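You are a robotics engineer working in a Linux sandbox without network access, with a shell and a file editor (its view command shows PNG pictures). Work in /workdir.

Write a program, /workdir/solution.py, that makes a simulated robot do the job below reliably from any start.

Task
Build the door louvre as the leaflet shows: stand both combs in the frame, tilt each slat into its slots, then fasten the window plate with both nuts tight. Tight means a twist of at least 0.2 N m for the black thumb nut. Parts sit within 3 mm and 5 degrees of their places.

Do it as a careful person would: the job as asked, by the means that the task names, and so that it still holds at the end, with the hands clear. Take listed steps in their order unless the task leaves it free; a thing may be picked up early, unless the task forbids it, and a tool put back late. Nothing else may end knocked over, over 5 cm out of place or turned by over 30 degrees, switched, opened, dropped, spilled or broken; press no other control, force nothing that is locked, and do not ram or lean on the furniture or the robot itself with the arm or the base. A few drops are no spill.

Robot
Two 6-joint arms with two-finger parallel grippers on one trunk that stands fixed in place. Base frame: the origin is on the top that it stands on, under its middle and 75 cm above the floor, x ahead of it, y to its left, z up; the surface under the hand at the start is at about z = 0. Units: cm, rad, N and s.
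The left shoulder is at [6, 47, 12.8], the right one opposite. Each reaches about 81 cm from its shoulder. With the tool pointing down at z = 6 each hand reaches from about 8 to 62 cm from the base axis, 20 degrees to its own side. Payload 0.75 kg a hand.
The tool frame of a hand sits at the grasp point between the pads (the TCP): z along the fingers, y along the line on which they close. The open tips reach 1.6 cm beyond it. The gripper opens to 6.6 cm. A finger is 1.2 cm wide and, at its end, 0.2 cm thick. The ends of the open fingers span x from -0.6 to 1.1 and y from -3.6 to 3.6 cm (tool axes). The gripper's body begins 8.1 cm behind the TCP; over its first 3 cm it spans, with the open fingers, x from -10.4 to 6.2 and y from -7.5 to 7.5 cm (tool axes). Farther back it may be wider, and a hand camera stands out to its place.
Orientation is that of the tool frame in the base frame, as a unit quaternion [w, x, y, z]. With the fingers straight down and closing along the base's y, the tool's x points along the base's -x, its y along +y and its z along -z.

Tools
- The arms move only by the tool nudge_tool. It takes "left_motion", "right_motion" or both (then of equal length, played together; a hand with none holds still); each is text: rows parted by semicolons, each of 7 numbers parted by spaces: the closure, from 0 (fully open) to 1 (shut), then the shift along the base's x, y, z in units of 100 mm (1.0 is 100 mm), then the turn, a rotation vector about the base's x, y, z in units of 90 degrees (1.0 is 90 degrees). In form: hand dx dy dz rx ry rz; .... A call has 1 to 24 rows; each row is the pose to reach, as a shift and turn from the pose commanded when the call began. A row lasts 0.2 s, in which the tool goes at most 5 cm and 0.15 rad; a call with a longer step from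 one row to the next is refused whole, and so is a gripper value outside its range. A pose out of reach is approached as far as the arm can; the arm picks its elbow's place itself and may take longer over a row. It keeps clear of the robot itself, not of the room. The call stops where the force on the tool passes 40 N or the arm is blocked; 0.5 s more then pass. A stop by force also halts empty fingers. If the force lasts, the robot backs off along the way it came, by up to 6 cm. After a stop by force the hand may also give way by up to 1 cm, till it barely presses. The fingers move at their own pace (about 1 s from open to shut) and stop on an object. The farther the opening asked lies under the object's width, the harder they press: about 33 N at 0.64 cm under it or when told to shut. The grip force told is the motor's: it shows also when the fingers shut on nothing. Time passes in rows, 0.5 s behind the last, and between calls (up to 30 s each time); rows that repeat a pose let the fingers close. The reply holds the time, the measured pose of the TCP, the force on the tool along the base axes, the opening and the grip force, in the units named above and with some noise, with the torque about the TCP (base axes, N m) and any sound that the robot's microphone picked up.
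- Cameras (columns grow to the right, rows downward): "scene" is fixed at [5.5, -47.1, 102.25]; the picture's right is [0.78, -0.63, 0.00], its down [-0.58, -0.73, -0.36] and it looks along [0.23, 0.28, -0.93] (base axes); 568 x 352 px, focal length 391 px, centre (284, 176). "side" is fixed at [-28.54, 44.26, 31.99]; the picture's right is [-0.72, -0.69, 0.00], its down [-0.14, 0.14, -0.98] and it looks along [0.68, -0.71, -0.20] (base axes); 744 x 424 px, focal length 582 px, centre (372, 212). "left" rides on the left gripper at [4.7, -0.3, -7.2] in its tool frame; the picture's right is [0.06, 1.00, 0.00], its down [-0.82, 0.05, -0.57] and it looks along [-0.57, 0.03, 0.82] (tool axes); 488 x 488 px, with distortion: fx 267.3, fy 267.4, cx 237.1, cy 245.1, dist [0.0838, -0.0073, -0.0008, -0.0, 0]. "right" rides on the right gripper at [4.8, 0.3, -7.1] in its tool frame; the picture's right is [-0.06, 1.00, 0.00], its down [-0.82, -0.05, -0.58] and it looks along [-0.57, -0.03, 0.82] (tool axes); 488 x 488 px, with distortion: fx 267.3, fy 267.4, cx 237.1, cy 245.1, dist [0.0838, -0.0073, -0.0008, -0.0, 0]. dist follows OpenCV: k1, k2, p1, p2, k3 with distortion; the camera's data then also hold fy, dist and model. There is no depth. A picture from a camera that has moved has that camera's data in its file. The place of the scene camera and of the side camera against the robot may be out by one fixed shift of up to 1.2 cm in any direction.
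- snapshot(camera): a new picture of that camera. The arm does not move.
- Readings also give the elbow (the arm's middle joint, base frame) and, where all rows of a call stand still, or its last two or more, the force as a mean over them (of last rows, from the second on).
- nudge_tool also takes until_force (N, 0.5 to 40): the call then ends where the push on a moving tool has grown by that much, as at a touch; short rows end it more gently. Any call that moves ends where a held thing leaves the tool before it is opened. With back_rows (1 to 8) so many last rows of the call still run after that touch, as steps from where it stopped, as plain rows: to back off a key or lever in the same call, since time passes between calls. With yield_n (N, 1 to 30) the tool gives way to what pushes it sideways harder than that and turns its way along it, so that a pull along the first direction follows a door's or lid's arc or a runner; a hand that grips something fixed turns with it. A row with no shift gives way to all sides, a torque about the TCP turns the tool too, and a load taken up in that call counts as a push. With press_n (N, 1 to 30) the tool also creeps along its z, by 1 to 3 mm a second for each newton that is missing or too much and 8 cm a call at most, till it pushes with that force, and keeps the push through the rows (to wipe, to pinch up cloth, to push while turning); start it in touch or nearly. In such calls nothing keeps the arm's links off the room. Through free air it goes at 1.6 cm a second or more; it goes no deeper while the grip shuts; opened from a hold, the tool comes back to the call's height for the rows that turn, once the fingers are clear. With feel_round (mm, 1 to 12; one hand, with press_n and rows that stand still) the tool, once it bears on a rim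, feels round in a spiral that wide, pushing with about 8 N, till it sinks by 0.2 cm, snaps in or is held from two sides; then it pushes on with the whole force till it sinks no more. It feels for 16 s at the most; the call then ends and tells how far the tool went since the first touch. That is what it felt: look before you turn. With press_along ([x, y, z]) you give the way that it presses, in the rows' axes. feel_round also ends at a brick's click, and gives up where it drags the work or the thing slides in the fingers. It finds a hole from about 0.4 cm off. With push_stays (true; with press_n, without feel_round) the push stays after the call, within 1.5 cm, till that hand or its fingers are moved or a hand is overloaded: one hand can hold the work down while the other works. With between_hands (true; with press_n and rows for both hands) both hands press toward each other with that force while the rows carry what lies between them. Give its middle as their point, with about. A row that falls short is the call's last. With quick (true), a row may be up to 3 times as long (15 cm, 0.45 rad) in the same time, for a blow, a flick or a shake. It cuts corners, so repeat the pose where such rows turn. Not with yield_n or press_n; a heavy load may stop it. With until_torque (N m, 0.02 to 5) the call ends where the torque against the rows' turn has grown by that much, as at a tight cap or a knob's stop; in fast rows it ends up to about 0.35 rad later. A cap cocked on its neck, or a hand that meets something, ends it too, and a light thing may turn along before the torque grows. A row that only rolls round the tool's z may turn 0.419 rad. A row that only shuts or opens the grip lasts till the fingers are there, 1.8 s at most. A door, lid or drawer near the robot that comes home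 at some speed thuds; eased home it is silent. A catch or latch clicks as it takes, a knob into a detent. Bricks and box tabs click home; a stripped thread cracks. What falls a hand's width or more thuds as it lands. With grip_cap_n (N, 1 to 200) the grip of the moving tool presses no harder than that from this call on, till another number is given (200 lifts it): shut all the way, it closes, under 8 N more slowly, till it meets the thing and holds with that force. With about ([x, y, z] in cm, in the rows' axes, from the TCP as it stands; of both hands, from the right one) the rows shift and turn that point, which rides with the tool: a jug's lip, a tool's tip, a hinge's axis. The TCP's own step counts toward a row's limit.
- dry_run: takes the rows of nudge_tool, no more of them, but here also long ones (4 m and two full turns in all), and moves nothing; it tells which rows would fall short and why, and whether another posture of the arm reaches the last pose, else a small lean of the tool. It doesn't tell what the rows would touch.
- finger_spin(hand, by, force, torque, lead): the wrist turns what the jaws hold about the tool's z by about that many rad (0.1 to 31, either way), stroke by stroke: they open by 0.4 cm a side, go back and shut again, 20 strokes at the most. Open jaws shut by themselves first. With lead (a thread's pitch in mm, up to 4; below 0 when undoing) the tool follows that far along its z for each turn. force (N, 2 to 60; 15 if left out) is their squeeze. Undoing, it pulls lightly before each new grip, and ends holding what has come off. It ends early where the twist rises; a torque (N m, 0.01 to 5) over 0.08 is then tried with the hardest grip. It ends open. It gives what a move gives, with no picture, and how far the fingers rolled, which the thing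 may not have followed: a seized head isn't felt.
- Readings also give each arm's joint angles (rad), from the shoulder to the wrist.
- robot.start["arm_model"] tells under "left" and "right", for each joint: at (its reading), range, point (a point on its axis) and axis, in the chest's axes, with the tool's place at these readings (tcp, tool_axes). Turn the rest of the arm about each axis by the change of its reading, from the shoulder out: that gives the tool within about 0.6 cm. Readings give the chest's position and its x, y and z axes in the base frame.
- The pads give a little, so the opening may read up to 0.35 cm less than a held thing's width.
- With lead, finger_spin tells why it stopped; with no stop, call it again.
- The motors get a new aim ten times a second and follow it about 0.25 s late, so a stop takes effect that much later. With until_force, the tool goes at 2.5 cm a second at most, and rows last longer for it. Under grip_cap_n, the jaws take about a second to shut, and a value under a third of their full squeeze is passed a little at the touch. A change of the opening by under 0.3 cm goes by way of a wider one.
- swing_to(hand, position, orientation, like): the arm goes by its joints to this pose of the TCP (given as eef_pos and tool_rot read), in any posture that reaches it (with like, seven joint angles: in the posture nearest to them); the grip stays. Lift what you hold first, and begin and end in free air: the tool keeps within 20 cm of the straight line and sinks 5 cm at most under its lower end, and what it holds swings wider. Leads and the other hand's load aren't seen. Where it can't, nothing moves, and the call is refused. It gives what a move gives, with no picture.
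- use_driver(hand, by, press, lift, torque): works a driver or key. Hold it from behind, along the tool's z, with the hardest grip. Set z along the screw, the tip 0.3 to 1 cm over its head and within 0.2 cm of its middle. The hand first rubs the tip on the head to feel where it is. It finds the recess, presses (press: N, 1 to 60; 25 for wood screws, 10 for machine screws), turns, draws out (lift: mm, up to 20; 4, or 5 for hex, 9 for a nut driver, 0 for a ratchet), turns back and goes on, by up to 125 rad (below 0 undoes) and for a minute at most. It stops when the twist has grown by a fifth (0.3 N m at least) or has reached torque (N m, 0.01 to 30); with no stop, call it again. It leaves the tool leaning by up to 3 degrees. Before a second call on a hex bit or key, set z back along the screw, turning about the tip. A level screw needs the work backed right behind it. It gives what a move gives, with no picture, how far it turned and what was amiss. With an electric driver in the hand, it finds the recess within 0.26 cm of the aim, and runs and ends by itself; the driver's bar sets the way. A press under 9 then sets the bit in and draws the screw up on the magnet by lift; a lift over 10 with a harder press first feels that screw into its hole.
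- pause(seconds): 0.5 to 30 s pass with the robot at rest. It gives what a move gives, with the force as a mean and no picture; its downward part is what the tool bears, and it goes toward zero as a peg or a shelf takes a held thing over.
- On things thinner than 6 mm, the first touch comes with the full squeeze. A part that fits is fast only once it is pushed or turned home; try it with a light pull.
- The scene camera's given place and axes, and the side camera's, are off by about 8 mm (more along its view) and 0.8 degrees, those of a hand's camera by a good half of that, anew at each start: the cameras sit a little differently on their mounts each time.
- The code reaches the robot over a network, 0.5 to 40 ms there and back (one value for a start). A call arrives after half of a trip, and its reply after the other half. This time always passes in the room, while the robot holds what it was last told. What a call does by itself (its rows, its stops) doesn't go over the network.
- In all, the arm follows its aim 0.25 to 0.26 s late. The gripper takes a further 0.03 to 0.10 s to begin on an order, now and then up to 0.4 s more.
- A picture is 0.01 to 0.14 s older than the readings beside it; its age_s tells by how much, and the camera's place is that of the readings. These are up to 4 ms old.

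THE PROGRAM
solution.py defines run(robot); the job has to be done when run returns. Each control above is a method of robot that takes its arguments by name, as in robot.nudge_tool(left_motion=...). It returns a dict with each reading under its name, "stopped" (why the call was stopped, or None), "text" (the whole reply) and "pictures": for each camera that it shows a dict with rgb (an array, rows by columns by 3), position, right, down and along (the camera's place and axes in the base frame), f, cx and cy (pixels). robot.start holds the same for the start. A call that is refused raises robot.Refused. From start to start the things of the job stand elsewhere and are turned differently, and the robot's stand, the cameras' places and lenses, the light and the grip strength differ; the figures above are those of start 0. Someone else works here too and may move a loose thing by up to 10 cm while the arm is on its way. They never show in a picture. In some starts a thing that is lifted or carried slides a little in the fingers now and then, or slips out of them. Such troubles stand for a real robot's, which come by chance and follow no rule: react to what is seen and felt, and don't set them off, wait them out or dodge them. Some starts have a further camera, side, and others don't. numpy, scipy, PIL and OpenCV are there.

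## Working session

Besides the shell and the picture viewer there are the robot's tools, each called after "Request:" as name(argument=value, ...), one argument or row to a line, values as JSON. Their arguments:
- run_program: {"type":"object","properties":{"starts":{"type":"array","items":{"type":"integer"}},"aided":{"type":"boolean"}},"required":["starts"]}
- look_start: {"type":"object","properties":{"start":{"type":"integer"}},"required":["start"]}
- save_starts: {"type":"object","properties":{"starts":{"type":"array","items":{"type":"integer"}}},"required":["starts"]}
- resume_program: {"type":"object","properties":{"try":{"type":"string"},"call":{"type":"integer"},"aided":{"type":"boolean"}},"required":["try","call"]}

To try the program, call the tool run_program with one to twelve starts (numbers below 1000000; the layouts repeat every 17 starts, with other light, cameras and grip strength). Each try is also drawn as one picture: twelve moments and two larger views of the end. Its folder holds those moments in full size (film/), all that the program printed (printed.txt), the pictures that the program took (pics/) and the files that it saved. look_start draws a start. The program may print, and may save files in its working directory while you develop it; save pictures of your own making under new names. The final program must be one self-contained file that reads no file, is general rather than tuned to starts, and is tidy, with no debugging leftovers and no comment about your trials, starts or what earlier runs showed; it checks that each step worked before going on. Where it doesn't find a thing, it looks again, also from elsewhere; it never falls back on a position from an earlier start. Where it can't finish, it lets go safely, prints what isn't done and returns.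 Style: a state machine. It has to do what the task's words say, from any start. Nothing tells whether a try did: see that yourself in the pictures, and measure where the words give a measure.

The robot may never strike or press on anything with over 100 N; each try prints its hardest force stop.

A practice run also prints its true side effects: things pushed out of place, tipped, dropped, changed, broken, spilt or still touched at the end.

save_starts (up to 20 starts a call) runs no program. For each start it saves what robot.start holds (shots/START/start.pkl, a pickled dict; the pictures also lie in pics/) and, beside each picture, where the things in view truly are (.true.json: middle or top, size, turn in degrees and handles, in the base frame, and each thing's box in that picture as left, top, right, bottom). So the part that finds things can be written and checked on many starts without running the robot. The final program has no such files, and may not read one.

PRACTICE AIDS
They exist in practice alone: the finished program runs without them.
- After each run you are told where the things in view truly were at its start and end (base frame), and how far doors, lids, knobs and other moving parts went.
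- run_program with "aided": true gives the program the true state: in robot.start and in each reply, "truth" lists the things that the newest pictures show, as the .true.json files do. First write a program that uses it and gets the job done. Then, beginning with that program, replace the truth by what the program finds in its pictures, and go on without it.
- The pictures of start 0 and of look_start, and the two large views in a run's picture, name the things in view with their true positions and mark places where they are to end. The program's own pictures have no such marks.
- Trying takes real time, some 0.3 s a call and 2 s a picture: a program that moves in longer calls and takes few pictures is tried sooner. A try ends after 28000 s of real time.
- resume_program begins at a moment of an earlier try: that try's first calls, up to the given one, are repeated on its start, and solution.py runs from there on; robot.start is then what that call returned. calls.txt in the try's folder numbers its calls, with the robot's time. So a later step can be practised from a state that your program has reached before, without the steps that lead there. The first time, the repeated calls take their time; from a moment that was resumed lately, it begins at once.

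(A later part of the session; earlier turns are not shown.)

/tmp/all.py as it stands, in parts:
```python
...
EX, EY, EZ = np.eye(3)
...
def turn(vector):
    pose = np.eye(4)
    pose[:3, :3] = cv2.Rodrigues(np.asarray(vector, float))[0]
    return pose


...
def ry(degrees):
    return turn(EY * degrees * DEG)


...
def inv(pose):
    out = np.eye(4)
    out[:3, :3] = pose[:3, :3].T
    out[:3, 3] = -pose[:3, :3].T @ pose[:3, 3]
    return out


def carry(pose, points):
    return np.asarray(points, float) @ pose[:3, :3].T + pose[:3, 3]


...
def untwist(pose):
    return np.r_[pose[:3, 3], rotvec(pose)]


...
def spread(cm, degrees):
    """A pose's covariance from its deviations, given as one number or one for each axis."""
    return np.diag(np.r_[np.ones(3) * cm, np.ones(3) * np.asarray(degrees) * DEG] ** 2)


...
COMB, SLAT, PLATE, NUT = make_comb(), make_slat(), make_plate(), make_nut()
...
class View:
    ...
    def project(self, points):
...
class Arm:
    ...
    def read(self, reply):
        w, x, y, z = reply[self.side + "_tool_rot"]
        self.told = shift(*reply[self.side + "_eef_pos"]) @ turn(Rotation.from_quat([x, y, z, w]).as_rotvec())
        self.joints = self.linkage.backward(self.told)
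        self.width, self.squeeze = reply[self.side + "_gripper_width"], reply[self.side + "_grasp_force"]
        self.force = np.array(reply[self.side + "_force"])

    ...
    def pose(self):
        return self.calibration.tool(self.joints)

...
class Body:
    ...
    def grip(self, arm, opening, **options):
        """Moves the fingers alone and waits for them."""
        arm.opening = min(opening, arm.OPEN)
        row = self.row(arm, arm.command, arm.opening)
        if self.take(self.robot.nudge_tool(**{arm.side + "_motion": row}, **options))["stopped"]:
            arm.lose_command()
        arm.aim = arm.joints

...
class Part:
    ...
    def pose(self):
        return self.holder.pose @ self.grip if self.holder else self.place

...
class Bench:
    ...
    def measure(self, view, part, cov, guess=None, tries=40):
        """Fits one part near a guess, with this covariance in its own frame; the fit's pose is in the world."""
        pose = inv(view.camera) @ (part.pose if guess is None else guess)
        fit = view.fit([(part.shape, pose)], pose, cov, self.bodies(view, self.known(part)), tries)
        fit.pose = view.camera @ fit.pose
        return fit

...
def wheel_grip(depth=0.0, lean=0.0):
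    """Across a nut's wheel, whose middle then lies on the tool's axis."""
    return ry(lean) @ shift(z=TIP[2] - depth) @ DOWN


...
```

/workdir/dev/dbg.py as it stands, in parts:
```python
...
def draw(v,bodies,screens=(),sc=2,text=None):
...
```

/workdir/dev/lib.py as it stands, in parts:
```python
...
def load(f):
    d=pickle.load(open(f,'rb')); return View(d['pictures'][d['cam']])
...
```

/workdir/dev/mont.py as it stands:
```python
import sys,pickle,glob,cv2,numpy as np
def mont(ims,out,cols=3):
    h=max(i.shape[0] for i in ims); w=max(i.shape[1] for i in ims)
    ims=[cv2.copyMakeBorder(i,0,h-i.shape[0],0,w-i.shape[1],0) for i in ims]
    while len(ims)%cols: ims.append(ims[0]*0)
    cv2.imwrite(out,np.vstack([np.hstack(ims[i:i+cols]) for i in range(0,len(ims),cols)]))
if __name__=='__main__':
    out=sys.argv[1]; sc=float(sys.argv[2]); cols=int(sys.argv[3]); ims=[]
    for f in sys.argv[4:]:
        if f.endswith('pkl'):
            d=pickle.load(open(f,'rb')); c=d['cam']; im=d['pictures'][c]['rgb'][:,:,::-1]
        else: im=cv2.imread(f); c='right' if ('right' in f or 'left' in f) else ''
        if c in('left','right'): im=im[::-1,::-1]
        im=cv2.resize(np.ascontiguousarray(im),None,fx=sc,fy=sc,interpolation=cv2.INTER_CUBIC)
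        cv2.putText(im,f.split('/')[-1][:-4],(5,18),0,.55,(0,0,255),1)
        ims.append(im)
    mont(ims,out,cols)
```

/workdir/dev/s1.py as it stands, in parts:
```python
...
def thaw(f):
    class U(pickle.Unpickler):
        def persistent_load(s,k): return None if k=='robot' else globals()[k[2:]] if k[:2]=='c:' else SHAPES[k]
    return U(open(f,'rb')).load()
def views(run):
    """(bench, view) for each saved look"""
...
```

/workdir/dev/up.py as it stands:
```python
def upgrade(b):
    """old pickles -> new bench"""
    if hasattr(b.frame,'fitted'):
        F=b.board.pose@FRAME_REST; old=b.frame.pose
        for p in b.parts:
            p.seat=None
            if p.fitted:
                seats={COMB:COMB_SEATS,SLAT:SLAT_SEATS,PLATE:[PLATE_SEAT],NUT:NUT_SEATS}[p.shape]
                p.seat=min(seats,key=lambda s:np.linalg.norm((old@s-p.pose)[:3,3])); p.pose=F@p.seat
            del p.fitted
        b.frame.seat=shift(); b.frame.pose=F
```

View /workdir/v/a.png

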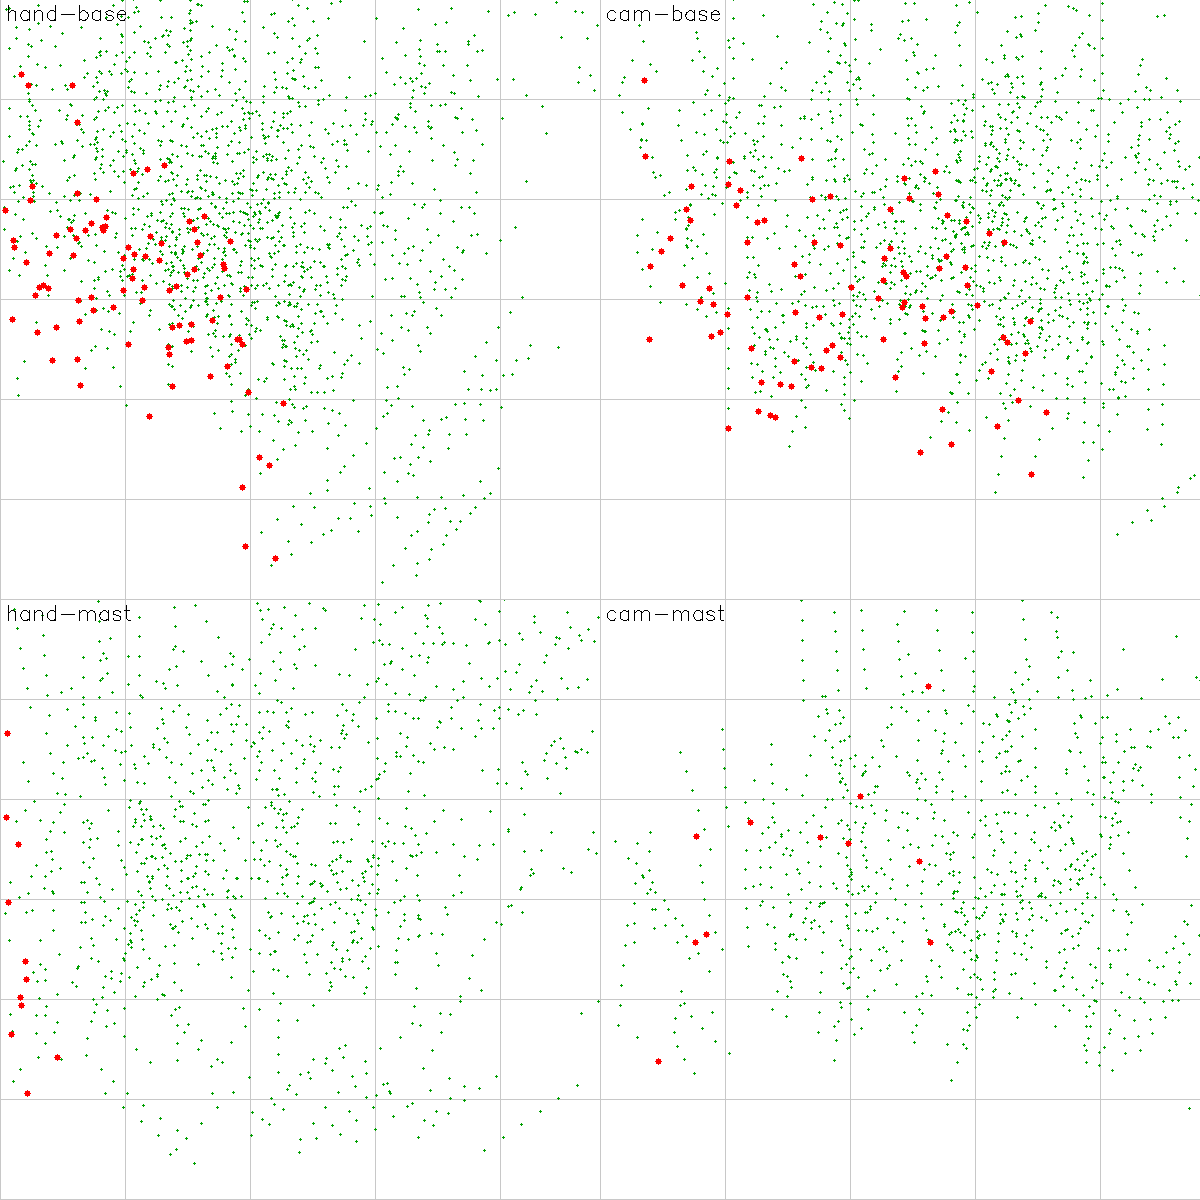

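```bash
cd /workdir/runs; python3 ../dev/mont.py ../v/a.png 0.62 4 013_start1/d058.jpg 013_start1/d060.jpg 013_start1/d080.jpg 013_start13/d033.jpg 013_start13/d049.jpg 013_start8/d057.jpg 013_start8/d059.jpg 013_start1/d122.jpg; sed -n '/== thread call 38/,/== tighten/p' 013_start1/printed.txt | grep -v "move  l" | cut -c1-150; python3 - <<'EOF'
import json,glob
for s in range(17):
    T=json.load(open(glob.glob('/workdir/shots/%d/pics/*scene.true.json'%s)[0])); T=T if isinstance(T,list) else T['things']
    N={}
    for f in glob.glob('/workdir/shots/%d/pics/*.true.json'%s):
        T=json.load(open(f)); T=T if isinstance(T,list) else T['things']
        for t in T:
            if 'nut' in t['name']: N[tuple(t['centre'])]=(t['yaw'],t['tilt'])
    print(s,N)
EOF
```

```text
== thread call 38 t 59 real 95 steps left 2
  39  61.6 move  r [ 0.08 -0.43  0.14 -0.03 -0.12 -0.01] F [-2.7 -3.9 -1.1] w 2.46
  40       look  r 0.91 387 [ 0.01  0.08 -0.    0.13  0.02 -0.03]
           frame           [ 0.01  0.01  0.03  0.    0.04 -0.04] tot [ 0.02  0.02  0.01  0.01  0.07 -0.05]
           meas    0.74 31 [ 0.04 -0.02 -0.    0.22  0.49 -0.  ]
  41  63.0 move  r [ 0.06  0.29 -0.11  0.   -0.23  0.11] F [0.9 0.9 1.9] w 2.46
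  42  64.2 move  r [-0.05  0.06 -0.33 -0.45  0.12 -0.11] F [1.3 2.  1.8] w 2.46
  43  65.3 move  r [-0.11 -0.02 -0.42 -0.34  0.36 -0.1 ] F [3.1 1.4 1. ] w 2.46
  44  70.6 push  r [ 0.08  0.16 -0.18  0.02 -0.1  -0.39] F [ 4.4  4.8 -0.5] w 2.43
  45  71.5 push  r [-0.04  0.01  0.51  0.01 -0.11 -0.3 ] F [-6.5 -4.2  0.9] w 2.43
  46  72.9 push  r [ 0.01  0.01 -0.32 -0.15  0.2   0.03] F [ 0.   0.1 -2.2] w 2.43
Setback in thread: the nut did not go over the stud
== recover call 46 t 73 real 119 steps left 2
== carry_on call 46 t 73 real 119 steps left 2
== thread call 46 t 73 real 119 steps left 2
  47  73.9 move  r [-0.02  0.04  0.   -0.03 -0.02 -0.02] F [ 2.7  2.7 -0.2] w 2.43
  48       look  r 0.86 370 [-0.01 -0.03 -0.02 -0.11 -0.01 -0.01]
           frame           [ 0.01 -0.01 -0.02 -0.03 -0.02  0.31] tot [ 0.03  0.01 -0.01 -0.03  0.05  0.27]
           meas    0.83 34 [ 0.04 -0.01  0.   -0.81 -0.22  0.  ]
  49  75.2 move  r [ 0.12  0.02  0.37  0.11 -0.33 -0.02] F [0.6 0.4 0.9] w 2.43
  50  76.3 move  r [-0.01 -0.1  -0.05 -0.23  0.02  0.12] F [-0.6 -1.1  0.8] w 2.43
  51  81.7 push  r [ 0.2   0.18 -0.26  0.13 -0.43  0.09] F [ 6.8  5.8 -2.1] w 2.43
  52  82.4 push  r [-0.02 -0.02  0.18  0.01 -0.2   0.08] F [-3.3 -4.6 -1.5] w 2.43
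== tighten call 52 t 82 real 136 steps left 2
0 {(17.2, -10.4, 0.8): (161.0, 0), (18.9, -15.1, 0.8): (-77.0, 0)}
1 {(20.4, -0.9, 1.0): (56.0, 22), (15.3, -24.5, 0.8): (-23.0, 0)}
2 {(20.2, -42.9, 0.8): (-169.0, 0), (18.0, -18.0, 0.8): (-65.0, 0)}
3 {(16.8, -16.3, 0.8): (-49.0, 0), (30.3, -14.7, 2.0): (68.0, 0)}
4 {(20.3, 0.1, 0.8): (-83.0, 0), (31.9, -15.1, 2.0): (167.0, 0)}
5 {(17.0, -23.6, 0.8): (-37.0, 0), (16.9, -34.7, 0.8): (91.0, 0)}
6 {(14.9, -24.3, 0.8): (153.0, 0), (17.2, -34.9, 0.8): (-26.0, 0)}
7 {(17.9, -9.2, 0.8): (-99.0, 0), (31.2, -34.5, 2.0): (-90.0, 0)}
8 {(20.2, 3.4, 1.3): (-95.0, 90), (17.9, -14.8, 0.8): (-140.0, 0)}
9 {(19.3, -39.7, 0.8): (124.0, 0), (18.9, -21.5, 0.8): (-104.0, 0)}
10 {(19.7, -23.7, 0.8): (-137.0, 0), (15.5, -14.0, 0.8): (-94.0, 0)}
11 {(17.0, -19.9, 0.8): (52.0, 0), (31.2, -34.5, 2.0): (-90.0, 0)}
12 {(53.1, 4.1, 0.8): (7.0, 0), (17.4, -34.9, 0.8): (-103.0, 0)}
13 {(20.7, -4.4, 1.2): (-68.0, 50), (20.6, -9.7, 1.0): (57.0, 27)}
14 {(19.2, -0.1, 0.8): (60.0, 0), (16.8, -22.7, 0.8): (9.0, 0)}
15 {(19.5, -15.5, 0.8): (130.0, 0), (16.4, -24.3, 0.8): (-32.0, 0)}
16 {(17.9, -17.6, 0.8): (91.0, 0), (19.1, -24.2, 0.8): (50.0, 0)}
```

View /workdir/v/a.png

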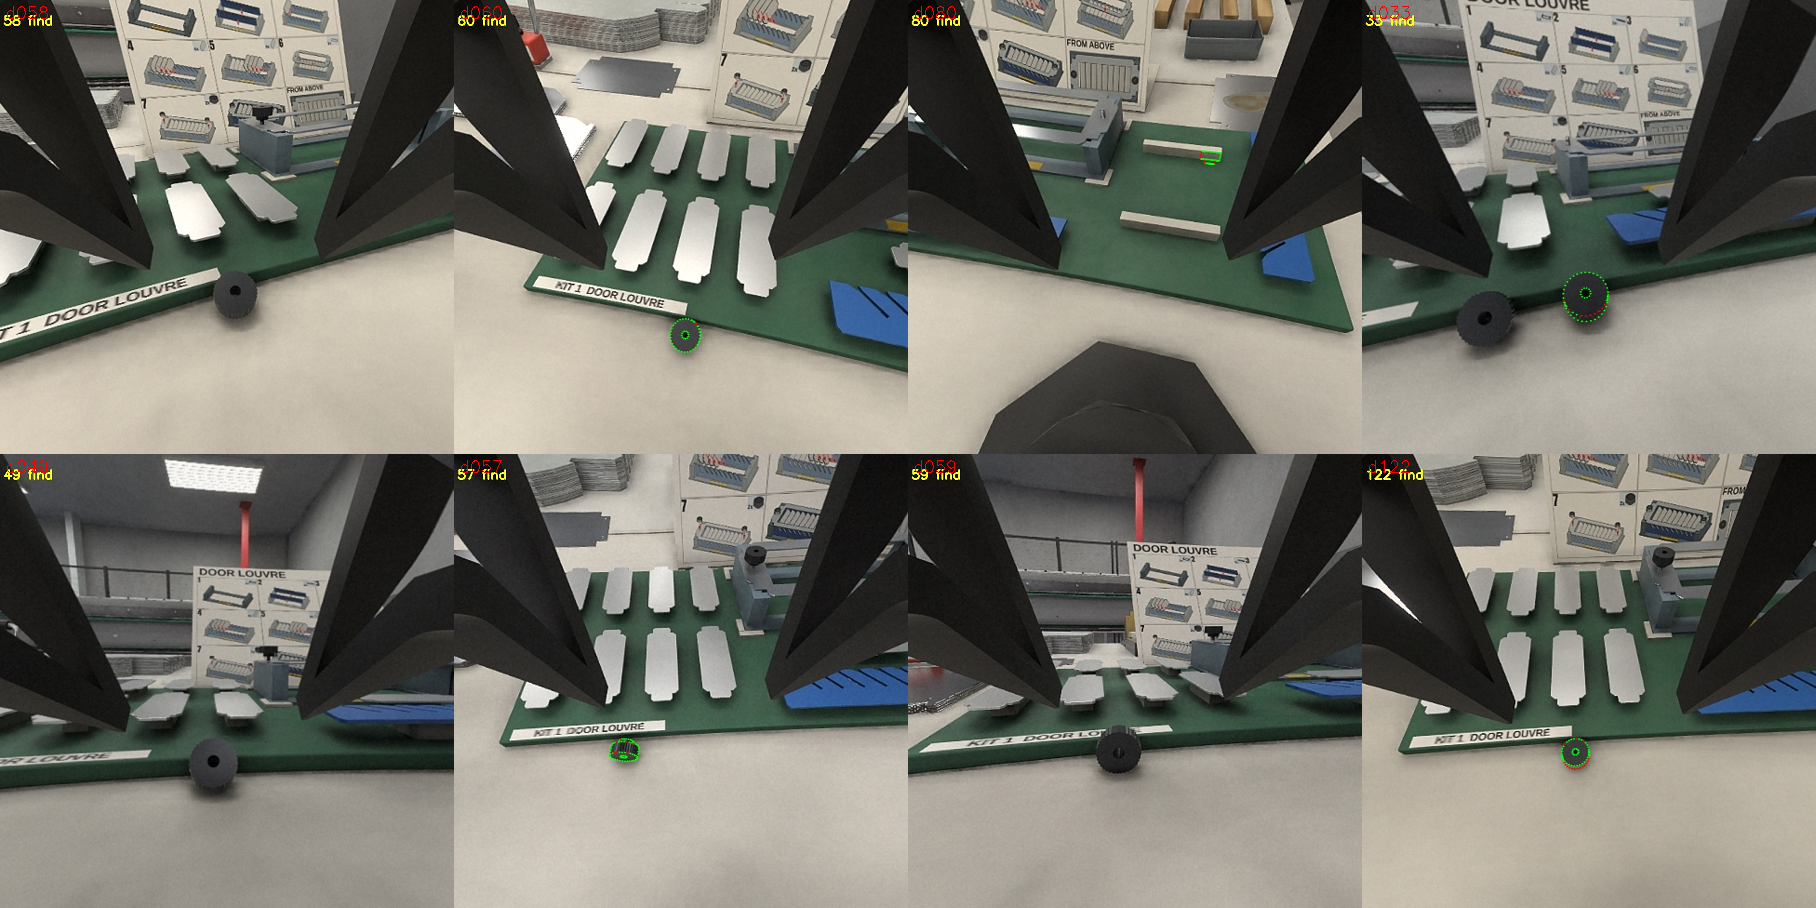

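```bash
cd /workdir/dev; cat > g5.py <<'EOF'
from s1 import *
exec(open('up.py').read())
D=np.array([1,1,1,57.3,57.3,57.3]); ims=[]
for run in ('012_start0','013_start13','013_start1','013_start8'):
  for name,get in views(run):
    if name[-1]!='r' or int(name[1:4])<30 or (run[:3]=='012' and name not in('v340r','v427r')): continue
    d=thaw('/workdir/runs/%s/%s.pkl'%(run,name)); p=d['bench'].body.right.load
    if not p or p.shape is not NUT: continue
    b,v=get(); upgrade(b); p=b.body.right.load
    p.grip=p.grip@turn(EZ*np.arctan2(-p.grip[1,0],p.grip[1,1])); g=p.grip
    print(run,name,untwist(inv(wheel_grip(0))@inv(np.eye(4)))[:0],untwist(wheel_grip(0)@g)*D)
    for t0 in (0,15,-15):
      for s in (3,10):
        f=b.measure(v,p,spread(.2,(2,s,.01)),p.pose@ry(t0),120); print('    ',t0,s,'%.2f %d'%(f.share,f.matched.sum()),untwist(wheel_grip(0)@inv(p.holder.pose)@f.pose)*D)
        if t0==0 and s==10: im=draw(v,[(NUT,inv(v.camera)@f.pose)],sc=3,flip=False); c=(v.project(carry(inv(v.camera),f.pose[:3,3]))*3).astype(int); ims.append(np.ascontiguousarray(im[c[1]-200:c[1]+200,c[0]-200:c[0]+200][::-1,::-1]))
mont(ims,'/workdir/v/a.png',3)
EOF
python3 g5.py
```

```text
012_start0 v340r [] [-0.07  0.1   0.68  0.25 -0.13  0.  ]
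     0 3 0.68 28 [-0.03  0.01  0.58 -0.47  0.1   0.  ]
     0 10 0.71 29 [-0.03  0.01  0.58 -0.46  0.09  0.  ]
     15 3 0.43 18 [-0.06  0.01  0.67  0.31 13.39  0.02]
     15 10 0.73 30 [-0.03  0.01  0.58 -0.58  0.24  0.12]
     -15 3 0.64 23 [ -0.18   0.01   0.72   0.23 -17.98  -0.04]
     -15 10 0.69 24 [ -0.18   0.01   0.73   0.55 -18.91  -0.  ]
012_start0 v427r [] [ 0.01  0.03  0.73  0.05  0.08 -0.  ]
     0 3 0.71 30 [ 0.05 -0.02  0.66 -0.55  0.11  0.  ]
     0 10 0.71 30 [ 0.05 -0.02  0.66 -0.58  0.18  0.  ]
     15 3 0.34 14 [ 0.   -0.03  0.76  0.29 13.54 -0.03]
     15 10 0.74 31 [ 0.03 -0.02  0.68 -0.57  0.64  0.07]
     -15 3 0.46 17 [ -0.06  -0.02   0.74  -0.   -15.74  -0.01]
     -15 10 0.63 26 [  0.    -0.02   0.67   0.32 -11.14   0.03]
013_start13 v038r [] [-0.09  0.16  0.63  0.1  -0.1   0.  ]
     0 3 0.64 27 [-0.15  0.    0.7   0.46 -0.85 -0.  ]
     0 10 0.64 27 [-0.15  0.    0.7   0.5  -1.08 -0.  ]
     15 3 0.29 12 [-0.14  0.01  0.68 -0.03 14.06  0.03]
     15 10 0.64 27 [-0.15  0.01  0.71  0.35 -0.45 -0.08]
     -15 3 0.50 21 [ -0.18   0.03   0.67  -0.1  -13.84  -0.04]
     -15 10 0.64 27 [-0.14  0.01  0.69  0.15 -1.46  0.06]
013_start1 v040r [] [ 0.02  0.02  0.81 -0.09 -0.01 -0.  ]
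     0 3 0.74 31 [ 0.06  0.01  0.8   0.09  0.51 -0.  ]
     0 10 0.74 31 [ 0.06  0.01  0.81  0.1   0.6  -0.  ]
     15 3 0.39 16 [-0.02 -0.    0.9  -0.18 14.17 -0.  ]
     15 10 0.74 31 [ 0.06  0.01  0.81  0.06  0.82 -0.02]
     -15 3 0.53 23 [  0.03   0.01   0.76  -0.29 -13.42  -0.01]
     -15 10 0.65 28 [ 0.07  0.    0.75  0.   -7.16  0.01]
013_start1 v048r [] [ 0.06  0.01  0.8   0.13  0.49 -0.  ]
     0 3 0.81 34 [ 0.1  -0.    0.8  -0.38  0.28  0.  ]
     0 10 0.81 34 [ 0.1  -0.    0.8  -0.38  0.25  0.  ]
     15 3 0.35 14 [ 0.03 -0.    0.86 -0.12 15.19  0.05]
     15 10 0.80 33 [ 0.09 -0.    0.81 -0.3   0.43  0.05]
     -15 3 0.47 20 [  0.05  -0.01   0.78  -0.03 -14.08  -0.04]
     -15 10 0.67 29 [ 0.11 -0.01  0.76  0.05 -4.51 -0.02]
013_start8 v040r [] [ 0.04 -0.08  0.66 -0.11  0.08  0.  ]
     0 3 0.93 40 [ 0.07  0.01  0.6  -0.79  0.08  0.  ]
     0 10 0.93 40 [ 0.07  0.01  0.6  -0.81  0.09  0.  ]
     15 3 0.40 17 [-0.05  0.    0.74 -0.07 13.66 -0.02]
     15 10 0.91 39 [ 0.07  0.01  0.6  -0.79  0.4   0.09]
     -15 3 0.56 23 [ -0.06   0.02   0.91   0.02 -12.17   0.03]
     -15 10 0.78 29 [ -0.05   0.03   0.63  -0.21 -26.32   0.02]
```

View /workdir/v/a.png

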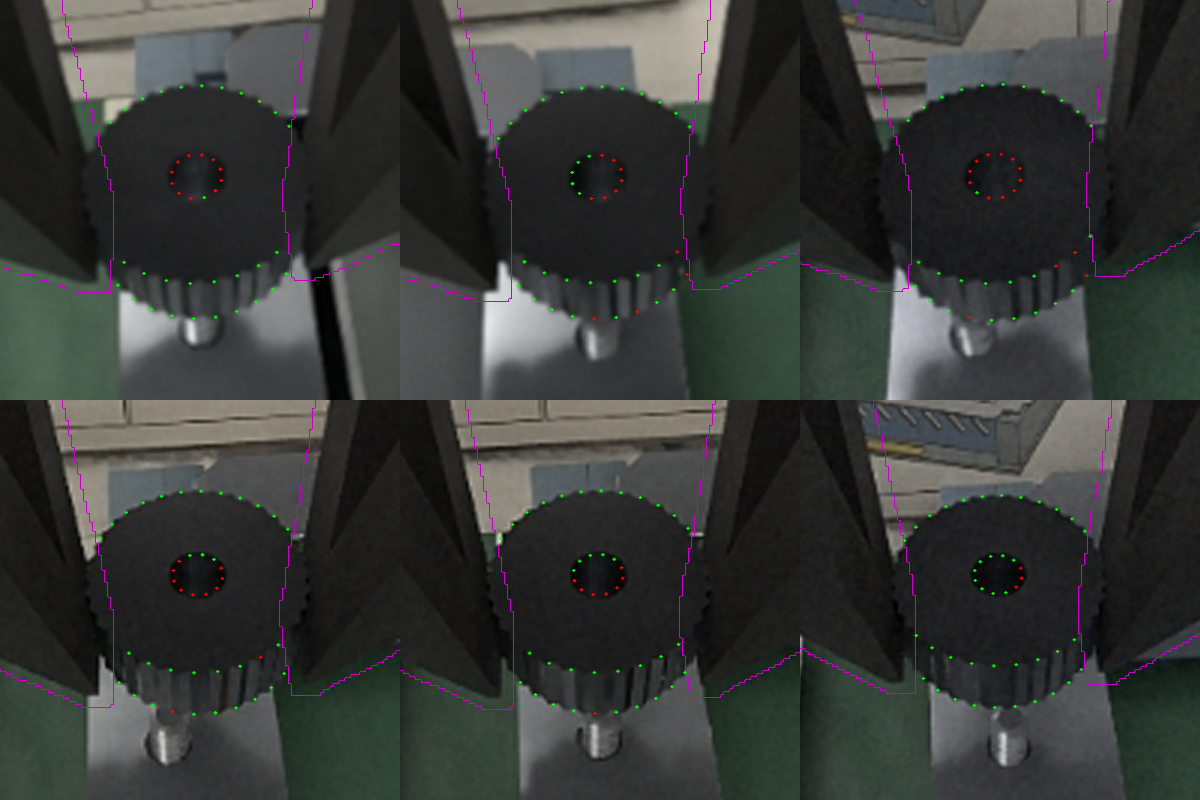

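```bash
cd /workdir; ls; wc -l src/*.py dev/*.py; cat src/00_head.py src/10_shapes.py src/12_kit.py
```

```text
dev
overview.txt
pics
runs
shots
solution.py
src
start0
v
   114 src/00_head.py
   102 src/10_shapes.py
   167 src/12_kit.py
   214 src/20_vision.py
   395 src/30_arm.py
   139 src/40_bench.py
   117 src/45_search.py
    65 src/50_grips.py
   563 src/60_job.py
    35 dev/ba.py
    44 dev/base0.py
    12 dev/build.py
    24 dev/c1.py
    61 dev/c2.py
    19 dev/c3.py
    12 dev/c4.py
    17 dev/c5.py
    10 dev/c6.py
    13 dev/c7.py
    38 dev/cam0.py
   111 dev/dbg.py
    92 dev/e1.py
    23 dev/e2.py
    45 dev/e3.py
    17 dev/e4.py
    30 dev/e5.py
    10 dev/e6.py
    19 dev/e7.py
    28 dev/f1.py
    46 dev/f2.py
    19 dev/f3.py
    29 dev/f4.py
    54 dev/fake.py
    20 dev/g1.py
     4 dev/g2.py
    13 dev/g3.py
    38 dev/g4.py
    16 dev/g5.py
    19 dev/kin0.py
    20 dev/lib.py
    17 dev/m1.py
    37 dev/m2.py
    27 dev/m3.py
    10 dev/m4.py
    17 dev/mont.py
    17 dev/n1.py
    18 dev/r1.py
    14 dev/r2.py
    34 dev/s1.py
     9 dev/s2.py
    28 dev/t1.py
    16 dev/t2.py
    11 dev/up.py
  3069 total
"""Builds the door louvre: two combs, nine slats, the window plate and two thumb nuts.

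Every part is located by fitting its known outline to the edges in a camera picture. The same
fits calibrate the arms, whose readings are some degrees off. A state machine takes the steps in
the leaflet's order and checks each before the next. Lengths are in cm, poses are 4 x 4 matrices.
"""
import itertools

import cv2
import numpy as np
from scipy.spatial.distance import cdist
from scipy.spatial.transform import Rotation

# ---------------------------------------------------------------------------------------------
# Poses
# ---------------------------------------------------------------------------------------------

DEG = np.pi / 180
EX, EY, EZ = np.eye(3)


def unit(v):
    v = np.asarray(v, float)
    return v / (np.linalg.norm(v, axis=-1, keepdims=True) + 1e-12)


def shift(x=0.0, y=0.0, z=0.0):
    pose = np.eye(4)
    pose[:3, 3] = x, y, z
    return pose


def turn(vector):
    pose = np.eye(4)
    pose[:3, :3] = cv2.Rodrigues(np.asarray(vector, float))[0]
    return pose


def rx(degrees):
    return turn(EX * degrees * DEG)


def ry(degrees):
    return turn(EY * degrees * DEG)


def rz(degrees):
    return turn(EZ * degrees * DEG)


def axes(x, y, z, origin=(0, 0, 0)):
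    """The pose with these axes, made exactly square."""
    u, _, v = np.linalg.svd(np.array([x, y, z], float).T)
    pose = shift(*origin)
    pose[:3, :3] = u @ v
    return pose


def inv(pose):
    out = np.eye(4)
    out[:3, :3] = pose[:3, :3].T
    out[:3, 3] = -pose[:3, :3].T @ pose[:3, 3]
    return out


def carry(pose, points):
    return np.asarray(points, float) @ pose[:3, :3].T + pose[:3, 3]


def rotvec(pose):
    return Rotation.from_matrix(pose[:3, :3]).as_rotvec()


def twist(six):
    """The pose for a shift and a rotation vector."""
    return shift(*six[:3]) @ turn(six[3:])


def untwist(pose):
    return np.r_[pose[:3, 3], rotvec(pose)]


def gap(a, b):
    """The shift and turn, along the outer axes, that take pose a to pose b."""
    return np.r_[b[:3, 3] - a[:3, 3], rotvec(b @ inv(a))]


def moved(pose, six):
    """The pose shifted, and turned about its own origin, along the outer axes."""
    out = turn(six[3:]) @ pose
    out[:3, 3] = pose[:3, 3] + six[:3]
    return out


def skew(v):
    return np.array([[0, -v[2], v[1]], [v[2], 0, -v[0]], [-v[1], v[0], 0]])


def adjoint(pose):
    """Takes a small twist in the pose's own frame to the outer frame."""
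    out = np.zeros((6, 6))
    out[:3, :3] = out[3:, 3:] = pose[:3, :3]
    out[:3, 3:] = skew(pose[:3, 3]) @ pose[:3, :3]
    return out


def spread(cm, degrees):
    """A pose's covariance from its deviations, given as one number or one for each axis."""
    return np.diag(np.r_[np.ones(3) * cm, np.ones(3) * np.asarray(degrees) * DEG] ** 2)


DOWN = axes(-EX, EY, -EZ)
HALF_TURNS = [shift(), ry(180), rx(180), rz(180)]


# ---------------------------------------------------------------------------------------------
# The shapes of the kit
# ---------------------------------------------------------------------------------------------

class Shape:
    """A rigid body as points along its edges, and as prisms that hide what lies behind them."""

    CELL = 0.04

    def __init__(self, blue=False):
        self.blue = blue
        self.table = np.zeros((0, 16))
        self.prisms = []

    def edge(self, a, b, face=(0, 0, 0), other=(0, 0, 0), twin=(0, 0, 0), crease=True, step=0.3):
        """Adds an edge between two faces; twin leads to a parallel edge close beside it."""
        a, b = np.asarray(a, float), np.asarray(b, float)
        count = max(1, int(np.linalg.norm(b - a) / step))
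        points = a + (np.arange(count)[:, None] + 0.5) / count * (b - a)
        rest = np.r_[unit(b - a), face, other, twin, float(crease)]
        self.table = np.vstack([self.table, np.c_[points, np.tile(rest, (count, 1))]])

    def prism(self, loops, low, high, pose=np.eye(4), step=0.3, foot=True, edges=True):
        """Adds an outline (anticlockwise, holes clockwise) drawn out from low to high along z."""
        loops = [np.asarray(loop, float) for loop in loops]
        rot, thin = pose[:3, :3], high - low < 0.45
        for loop in loops if edges else []:
            along = unit(np.roll(loop, -1, 0) - loop)
            sides = np.c_[along[:, 1], -along[:, 0], 0 * along[:, 0]] @ rot.T
            for i, (a, b) in enumerate(zip(loop, np.roll(loop, -1, 0))):
                for z, sign in ((high, 1), (low, -1))[:2 if foot else 1]:
                    up = rot[:, 2] * sign
                    self.edge(carry(pose, [*a, z]), carry(pose, [*b, z]), up, sides[i],
                              up * (low - high) * thin, step=step)
                bend = along[i - 1, 0] * along[i, 1] - along[i - 1, 1] * along[i, 0]
                if not thin and bend > 0.1:
                    self.edge(carry(pose, [*a, low]), carry(pose, [*a, high]), sides[i - 1],
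                              sides[i], crease=bend > 0.7, step=step)
        least, most = np.r_[loops[0].min(0), low], np.r_[loops[0].max(0), high]
        mask = np.zeros(((most - least)[1::-1] / self.CELL + 2).astype(int), np.uint8)
        cv2.fillPoly(mask, [np.round((loop - least[:2]) / self.CELL).astype(np.int32)
                            for loop in loops], 1)
        mask = cv2.erode(mask, np.ones((3, 3), np.uint8), borderValue=0)
        self.prisms.append((inv(pose), least + [0, 0, 0.02], most - [0, 0, 0.02], mask > 0))

    def hides(self, eye, points):
        """Which of the points cannot be seen from the eye, all in the shape's frame."""
        hidden = np.zeros(len(points), bool)
        for into, least, most, mask in self.prisms:
            origin = carry(into, eye)
            ray = carry(into, points) - origin + 1e-9
            a, b = (least - origin) / ray, (most - origin) / ray
            enter = np.maximum(np.minimum(a, b).max(1), 0)
            leave = np.minimum(np.maximum(a, b).min(1), 0.994)
            hit = np.flatnonzero((enter < leave) & ~hidden)
            part = enter[hit, None] + (leave - enter)[hit, None] * np.linspace(0.05, 0.95, 6)
            cell = (origin[:2] + part[..., None] * ray[hit, None, :2] - least[:2]) / self.CELL
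            cell = np.clip(np.round(cell).astype(int), 0, np.array(mask.shape[::-1]) - 1)
            hidden[hit] = mask[cell[..., 1], cell[..., 0]].any(1)
        return hidden


class Terrain:
    """The heights of the bodies that stand on the table, each widened by some room to spare."""

    CELL, CORNER, SIZE = 0.2, np.array([-20.0, -100.0]), np.array([550, 850])

    def __init__(self, bodies, spare):
        self.heights = np.zeros(self.SIZE[::-1], np.float32)
        blocks = [carry(pose @ inv(into), list(itertools.product(*zip(least, most))))
                  for shape, pose in bodies for into, least, most, _ in shape.prisms]
        for corners in sorted(blocks, key=lambda corners: corners[:, 2].max()):
            cv2.fillConvexPoly(self.heights, cv2.convexHull(self.cells(corners)), float(corners[:, 2].max()))
        size = 2 * int(round(spare / self.CELL)) + 1
        self.heights = cv2.dilate(self.heights, cv2.getStructuringElement(cv2.MORPH_ELLIPSE, (size, size)))

    def cells(self, points):
        return np.clip(np.round((points[..., :2] - self.CORNER) / self.CELL), 0, self.SIZE - 1).astype(np.int32)

    def under(self, points):
        cells = self.cells(points)
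        return self.heights[cells[..., 1], cells[..., 0]]

    def clearance(self, points):
        return (points[..., 2] - self.under(points)).min(-1)


def box(x0, x1, y0, y1):
    return [(x0, y0), (x1, y0), (x1, y1), (x0, y1)]


def disc(x, y, radius, corners=16):
    angle = np.arange(corners) * 2 * np.pi / corners
    return np.c_[x + radius * np.cos(angle), y + radius * np.sin(angle)]


def fourfold(quarter):
    """An outline from its corners in the first quadrant."""
    q = np.array(quarter, float)
    return np.vstack([q, q[::-1] * (-1, 1), -q, q[::-1] * (1, -1)])


# A comb's x runs to the right as the leaflet shows it, its y to the teeth. A slat's x runs along
# it, as does the plate's. The frame's origin is under its middle, with the yellow mark at -x.
COMB_HALF = (11.55, 2.2)
SLOTS, SLOT_PITCH, SLOT_LEAN = 9, 2.15, 50.0
SLOT_FOOT = np.array([-7.51, -0.18])
SLOT_WAY = np.array([-np.cos(SLOT_LEAN * DEG), np.sin(SLOT_LEAN * DEG)])
SLAT_HALF, TAB_HALF = (5.35, 1.8), 1.1
BAR = (4.0, 6.2)
GROOVE, FLOOR, WALL_TOP = 4.75, 0.4, 4.8
STUD, STUD_TOP = 11.8, 6.1
NUT_RADIUS, WHEEL, NUT_FOOT, PITCH_MM, THREADED = 1.29, 1.0, 1.0, 1.0, 0.6
BOARD_HALF, BOARD_TOP = (14.42, 39.95), 1.2

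# Where the kitting board holds its parts, from its middle on the table.
COMB_RESTS = [shift(-11.2, 0, 2.85) @ rz(-90), shift(0, -34.5, 2.85)]
SLAT_RESTS = [shift(-5.0, 0, 2.8) @ rz(90)] + [shift(x, 18.0 + 6.2 * row, 2.8)
                                               for row in range(4) for x in (-6.4, 7.4)]
PLATE_REST = shift(0, -22.8, 2.8)
FRAME_REST = shift(6.2, 0, BOARD_TOP)

# Where they belong in the frame, in the leaflet's order.
COMB_SEATS = [shift(x, 0, 2.6) @ axes(-EY, EZ, -EX) for x in (GROOVE, -GROOVE)]
SLAT_SEATS = [shift(0, 8.22 - SLOT_PITCH * slot, 3.26) @ rx(SLOT_LEAN) for slot in range(SLOTS)]
PLATE_SEAT = shift(z=WALL_TOP + 0.1) @ rz(90)
NUT_SEATS = [shift(0, y, WALL_TOP + 0.2 + NUT_FOOT) for y in (STUD, -STUD)]


def make_comb():
    length, height = COMB_HALF
    side = np.array([SLOT_WAY[1], -SLOT_WAY[0]]) * 0.16

    def rim(start, y):
        return start + SLOT_WAY * (y - start[1]) / SLOT_WAY[1]

    loop = [(-length, 0.4 - height), (0.3 - length, -height), (length - 0.3, -height),
            (length, 0.4 - height), (length, height)]
    for slot in reversed(range(SLOTS)):
        foot = SLOT_FOOT + (slot * SLOT_PITCH, 0)
        right, left = foot + side, foot - side
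        loop += [rim(right, height) + (0.14, 0), rim(right, height - 0.3), right,
                 left, rim(left, height - 0.51), rim(left, height) - (0.38, 0)]
    comb = Shape(blue=True)
    comb.prism([loop + [(-length, height)]], -0.15, 0.15)
    return comb


def make_slat():
    slat = Shape()
    slat.prism([fourfold([(5.35, 0.9), (5.15, 1.1), (4.5, 1.1), (4.5, 1.4), (4.1, 1.8)])],
               -0.1, 0.1, step=0.2)
    return slat


def make_plate():
    plate = Shape()
    rim = fourfold([(13.1, 3.0), (12.7, 3.4), (12.4, 3.4), (12.4, 4.8), (11.0, 4.8), (11.0, 5.6), (10.4, 6.2)])
    holes = [disc(x, 0, 0.35)[::-1] for x in (-STUD, STUD)]
    plate.prism([rim, box(-10, 10, -BAR[0], BAR[0])[::-1]] + holes, -0.1, 0.1)
    return plate


def make_frame():
    frame = Shape()
    frame.prism([box(-7, 7, -13.1, 13.1), box(-4.2, 4.2, -10.4, 10.4)[::-1]], 0, FLOOR, foot=False, step=0.4)
    mark = box(-6.8, -5.5, -4, 4)
    for a, b in zip(mark, mark[1:] + mark[:1]):
        frame.edge([*a, FLOOR], [*b, FLOOR], EZ, EZ)
    half, inner, outer = 6.2, 10.8, 12.8
    top = [(-half, inner)]
    for x in (-GROOVE, GROOVE):
        top += [(x - 0.38, inner), (x - 0.38, 11.6), (x + 0.38, 11.6), (x + 0.38, inner)]
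    top += [(half, inner), (half, outer), (-half, outer)]
    for end in (rz(0), rz(180)):
        def edge(*vectors):
            frame.edge(*carry(end, vectors), step=0.25)

        for a, b in zip(top, top[1:] + top[:1]):
            edge([*a, WALL_TOP], [*b, WALL_TOP], EZ, unit([b[1] - a[1], a[0] - b[0], 0]))
        for s in (-1, 1):
            edge([s * half, inner, FLOOR], [s * half, inner, WALL_TOP], s * EX, -EY)
            edge([s * half, outer, FLOOR], [s * half, outer, WALL_TOP], s * EX, EY)
            for x in (s * 0.19 - GROOVE, s * 0.19 + GROOVE):
                edge([x, inner, 1.0], [x, inner, WALL_TOP - 0.45], -EY, -s * EX)
        frame.prism([box(-half, half, inner, outer)], FLOOR, WALL_TOP, end, edges=False)
        frame.prism([disc(0, STUD, 0.3)], WALL_TOP, STUD_TOP, end, foot=False)
    return frame


def make_nut():
    nut = Shape()
    nut.prism([disc(0, 0, NUT_RADIUS, 32)], -WHEEL / 2, WHEEL / 2, step=0.25)
    nut.prism([disc(0, 0, 0.7, 20)], -NUT_FOOT, -WHEEL / 2, step=0.25)
    bore = disc(0, 0, 0.3, 12)
    for a, b in zip(bore, np.roll(bore, -1, 0)):
        for z, face in ((WHEEL / 2, EZ), (-NUT_FOOT, -EZ)):
            nut.edge([*a, z], [*b, z], face, face)
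    return nut


def make_board():
    board = Shape()
    x, y = BOARD_HALF
    board.prism([box(-x, x, -y, y)], 0, BOARD_TOP, step=1.0, foot=False)
    blocks = [(rest, 5.7, 1.2) for rest in COMB_RESTS] + [(rest, 3.0, 0.9) for rest in SLAT_RESTS]
    for rest, x, y in blocks + [(PLATE_REST @ shift(x), 0.6, 6.0) for x in (-6.9, 6.9)]:
        board.prism([box(-x, x, -y, y)], -1.6, -0.16, rest, edges=False)
    return board


def make_leaflet():
    """The room that the leaflet may take up, leaning back behind the board."""
    leaflet = Shape()
    for back in np.arange(0, 12, 0.5):
        leaflet.prism([box(back + 16, 30, -20, 30)], 0, 2.3 * (back + 0.5), edges=False)
    return leaflet


COMB, SLAT, PLATE, NUT = make_comb(), make_slat(), make_plate(), make_nut()
FRAME, BOARD, LEAFLET = make_frame(), make_board(), make_leaflet()
NAMES = {COMB: "comb", SLAT: "slat", PLATE: "window plate", NUT: "thumb nut"}

# The fingers in the tool's frame: the middle of their tips, and hulls of one from its tip's inner face.
TIP = np.array([0.26, 0, 1.83])
FINGER_HULLS = ([(-0.5, 0, 0), (0.5, 0, 0), (0.5, 0.11, 0), (1.3, 2.15, -4.4), (1.45, 0.6, -5.4),
                 (-3.2, 0.7, -7.2), (-3.2, 2.6, -7.2), (1.4, 2.6, -7.2)],
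                [(1.3, 0.5, -5.2), (1.3, 2.4, -5.2), (2.35, 0.55, -6.3), (2.35, 2.6, -6.3), (2.3, 0.55, -7.9),
                 (2.3, 2.6, -7.9), (-3.2, 0.7, -7.2), (-3.2, 2.6, -7.2), (-2, 0.7, -9.6), (-2, 4.5, -9.6)])


def on_finger(points, side, width):
    return (np.array(points, float) + (0, width / 2, 0)) * (1, side, 1) + TIP


def hand_points(width):
    """Points on the fingers, the gripper's body and the wrist."""
    finger = [(-0.5, 0, 0), (0.5, 0.1, 0), (-1.2, 0.3, -2), (0.9, 1.0, -2), (-2.1, 0.5, -4.4), (1.3, 2.15, -4.4),
              (-3.2, 2.6, -7.2), (2.35, 2.6, -6.5)]
    body = [(x, y, z) for x in np.linspace(-10.4, 6.2, 6) for y in np.linspace(-7.5, 7.5, 5) for z in (-8.1, -11.1)]
    wrist = [(x, y, z) for x in (-3, 5) for y in (-3, 3) for z in (-15, -19)]
    return np.vstack([on_finger(finger, -1, width), on_finger(finger, 1, width), body, wrist])


def finger_edges(width):
    """The edges of both fingers that the hand's camera sees."""
    shape = Shape()
    for side in (-1, 1):
        for a, b, step in (((-0.5, 0, 0), (-1.99, 0.4, -4.0), 0.15), ((0.5, 0.11, 0), (0.96, 1.26, -2.5), 0.1),
                           ((-0.5, 0, 0), (0.5, 0, 0), 0.08)):
            shape.edge(*on_finger([a, b], side, width), -EZ, step=step)
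    return shape


def block_fingers(view, mount, width):
    """Marks the pixels that a hand's fingers cover; mount is the camera's pose in that hand's frame."""
    mask = np.zeros_like(view.blocked)
    part = np.linspace(0, 1, 30)[None, :, None]
    for side in (-1, 1):
        for hull in FINGER_HULLS:
            points = carry(inv(mount), on_finger(hull, side, width))
            if points[:, 2].max() < 1:
                continue
            flat = cv2.convexHull((points[:, :2] / np.maximum(points[:, 2:], 0.3)).astype(np.float32))[:, 0]
            rim = (flat[:, None] * (1 - part) + np.roll(flat, -1, 0)[:, None] * part).reshape(-1, 2)
            cv2.fillPoly(mask, [np.round(view.project(np.c_[rim, np.ones(len(rim))])).astype(np.int32)], 1)
    view.blocked |= cv2.dilate(mask, np.ones((7, 7), np.uint8))
```

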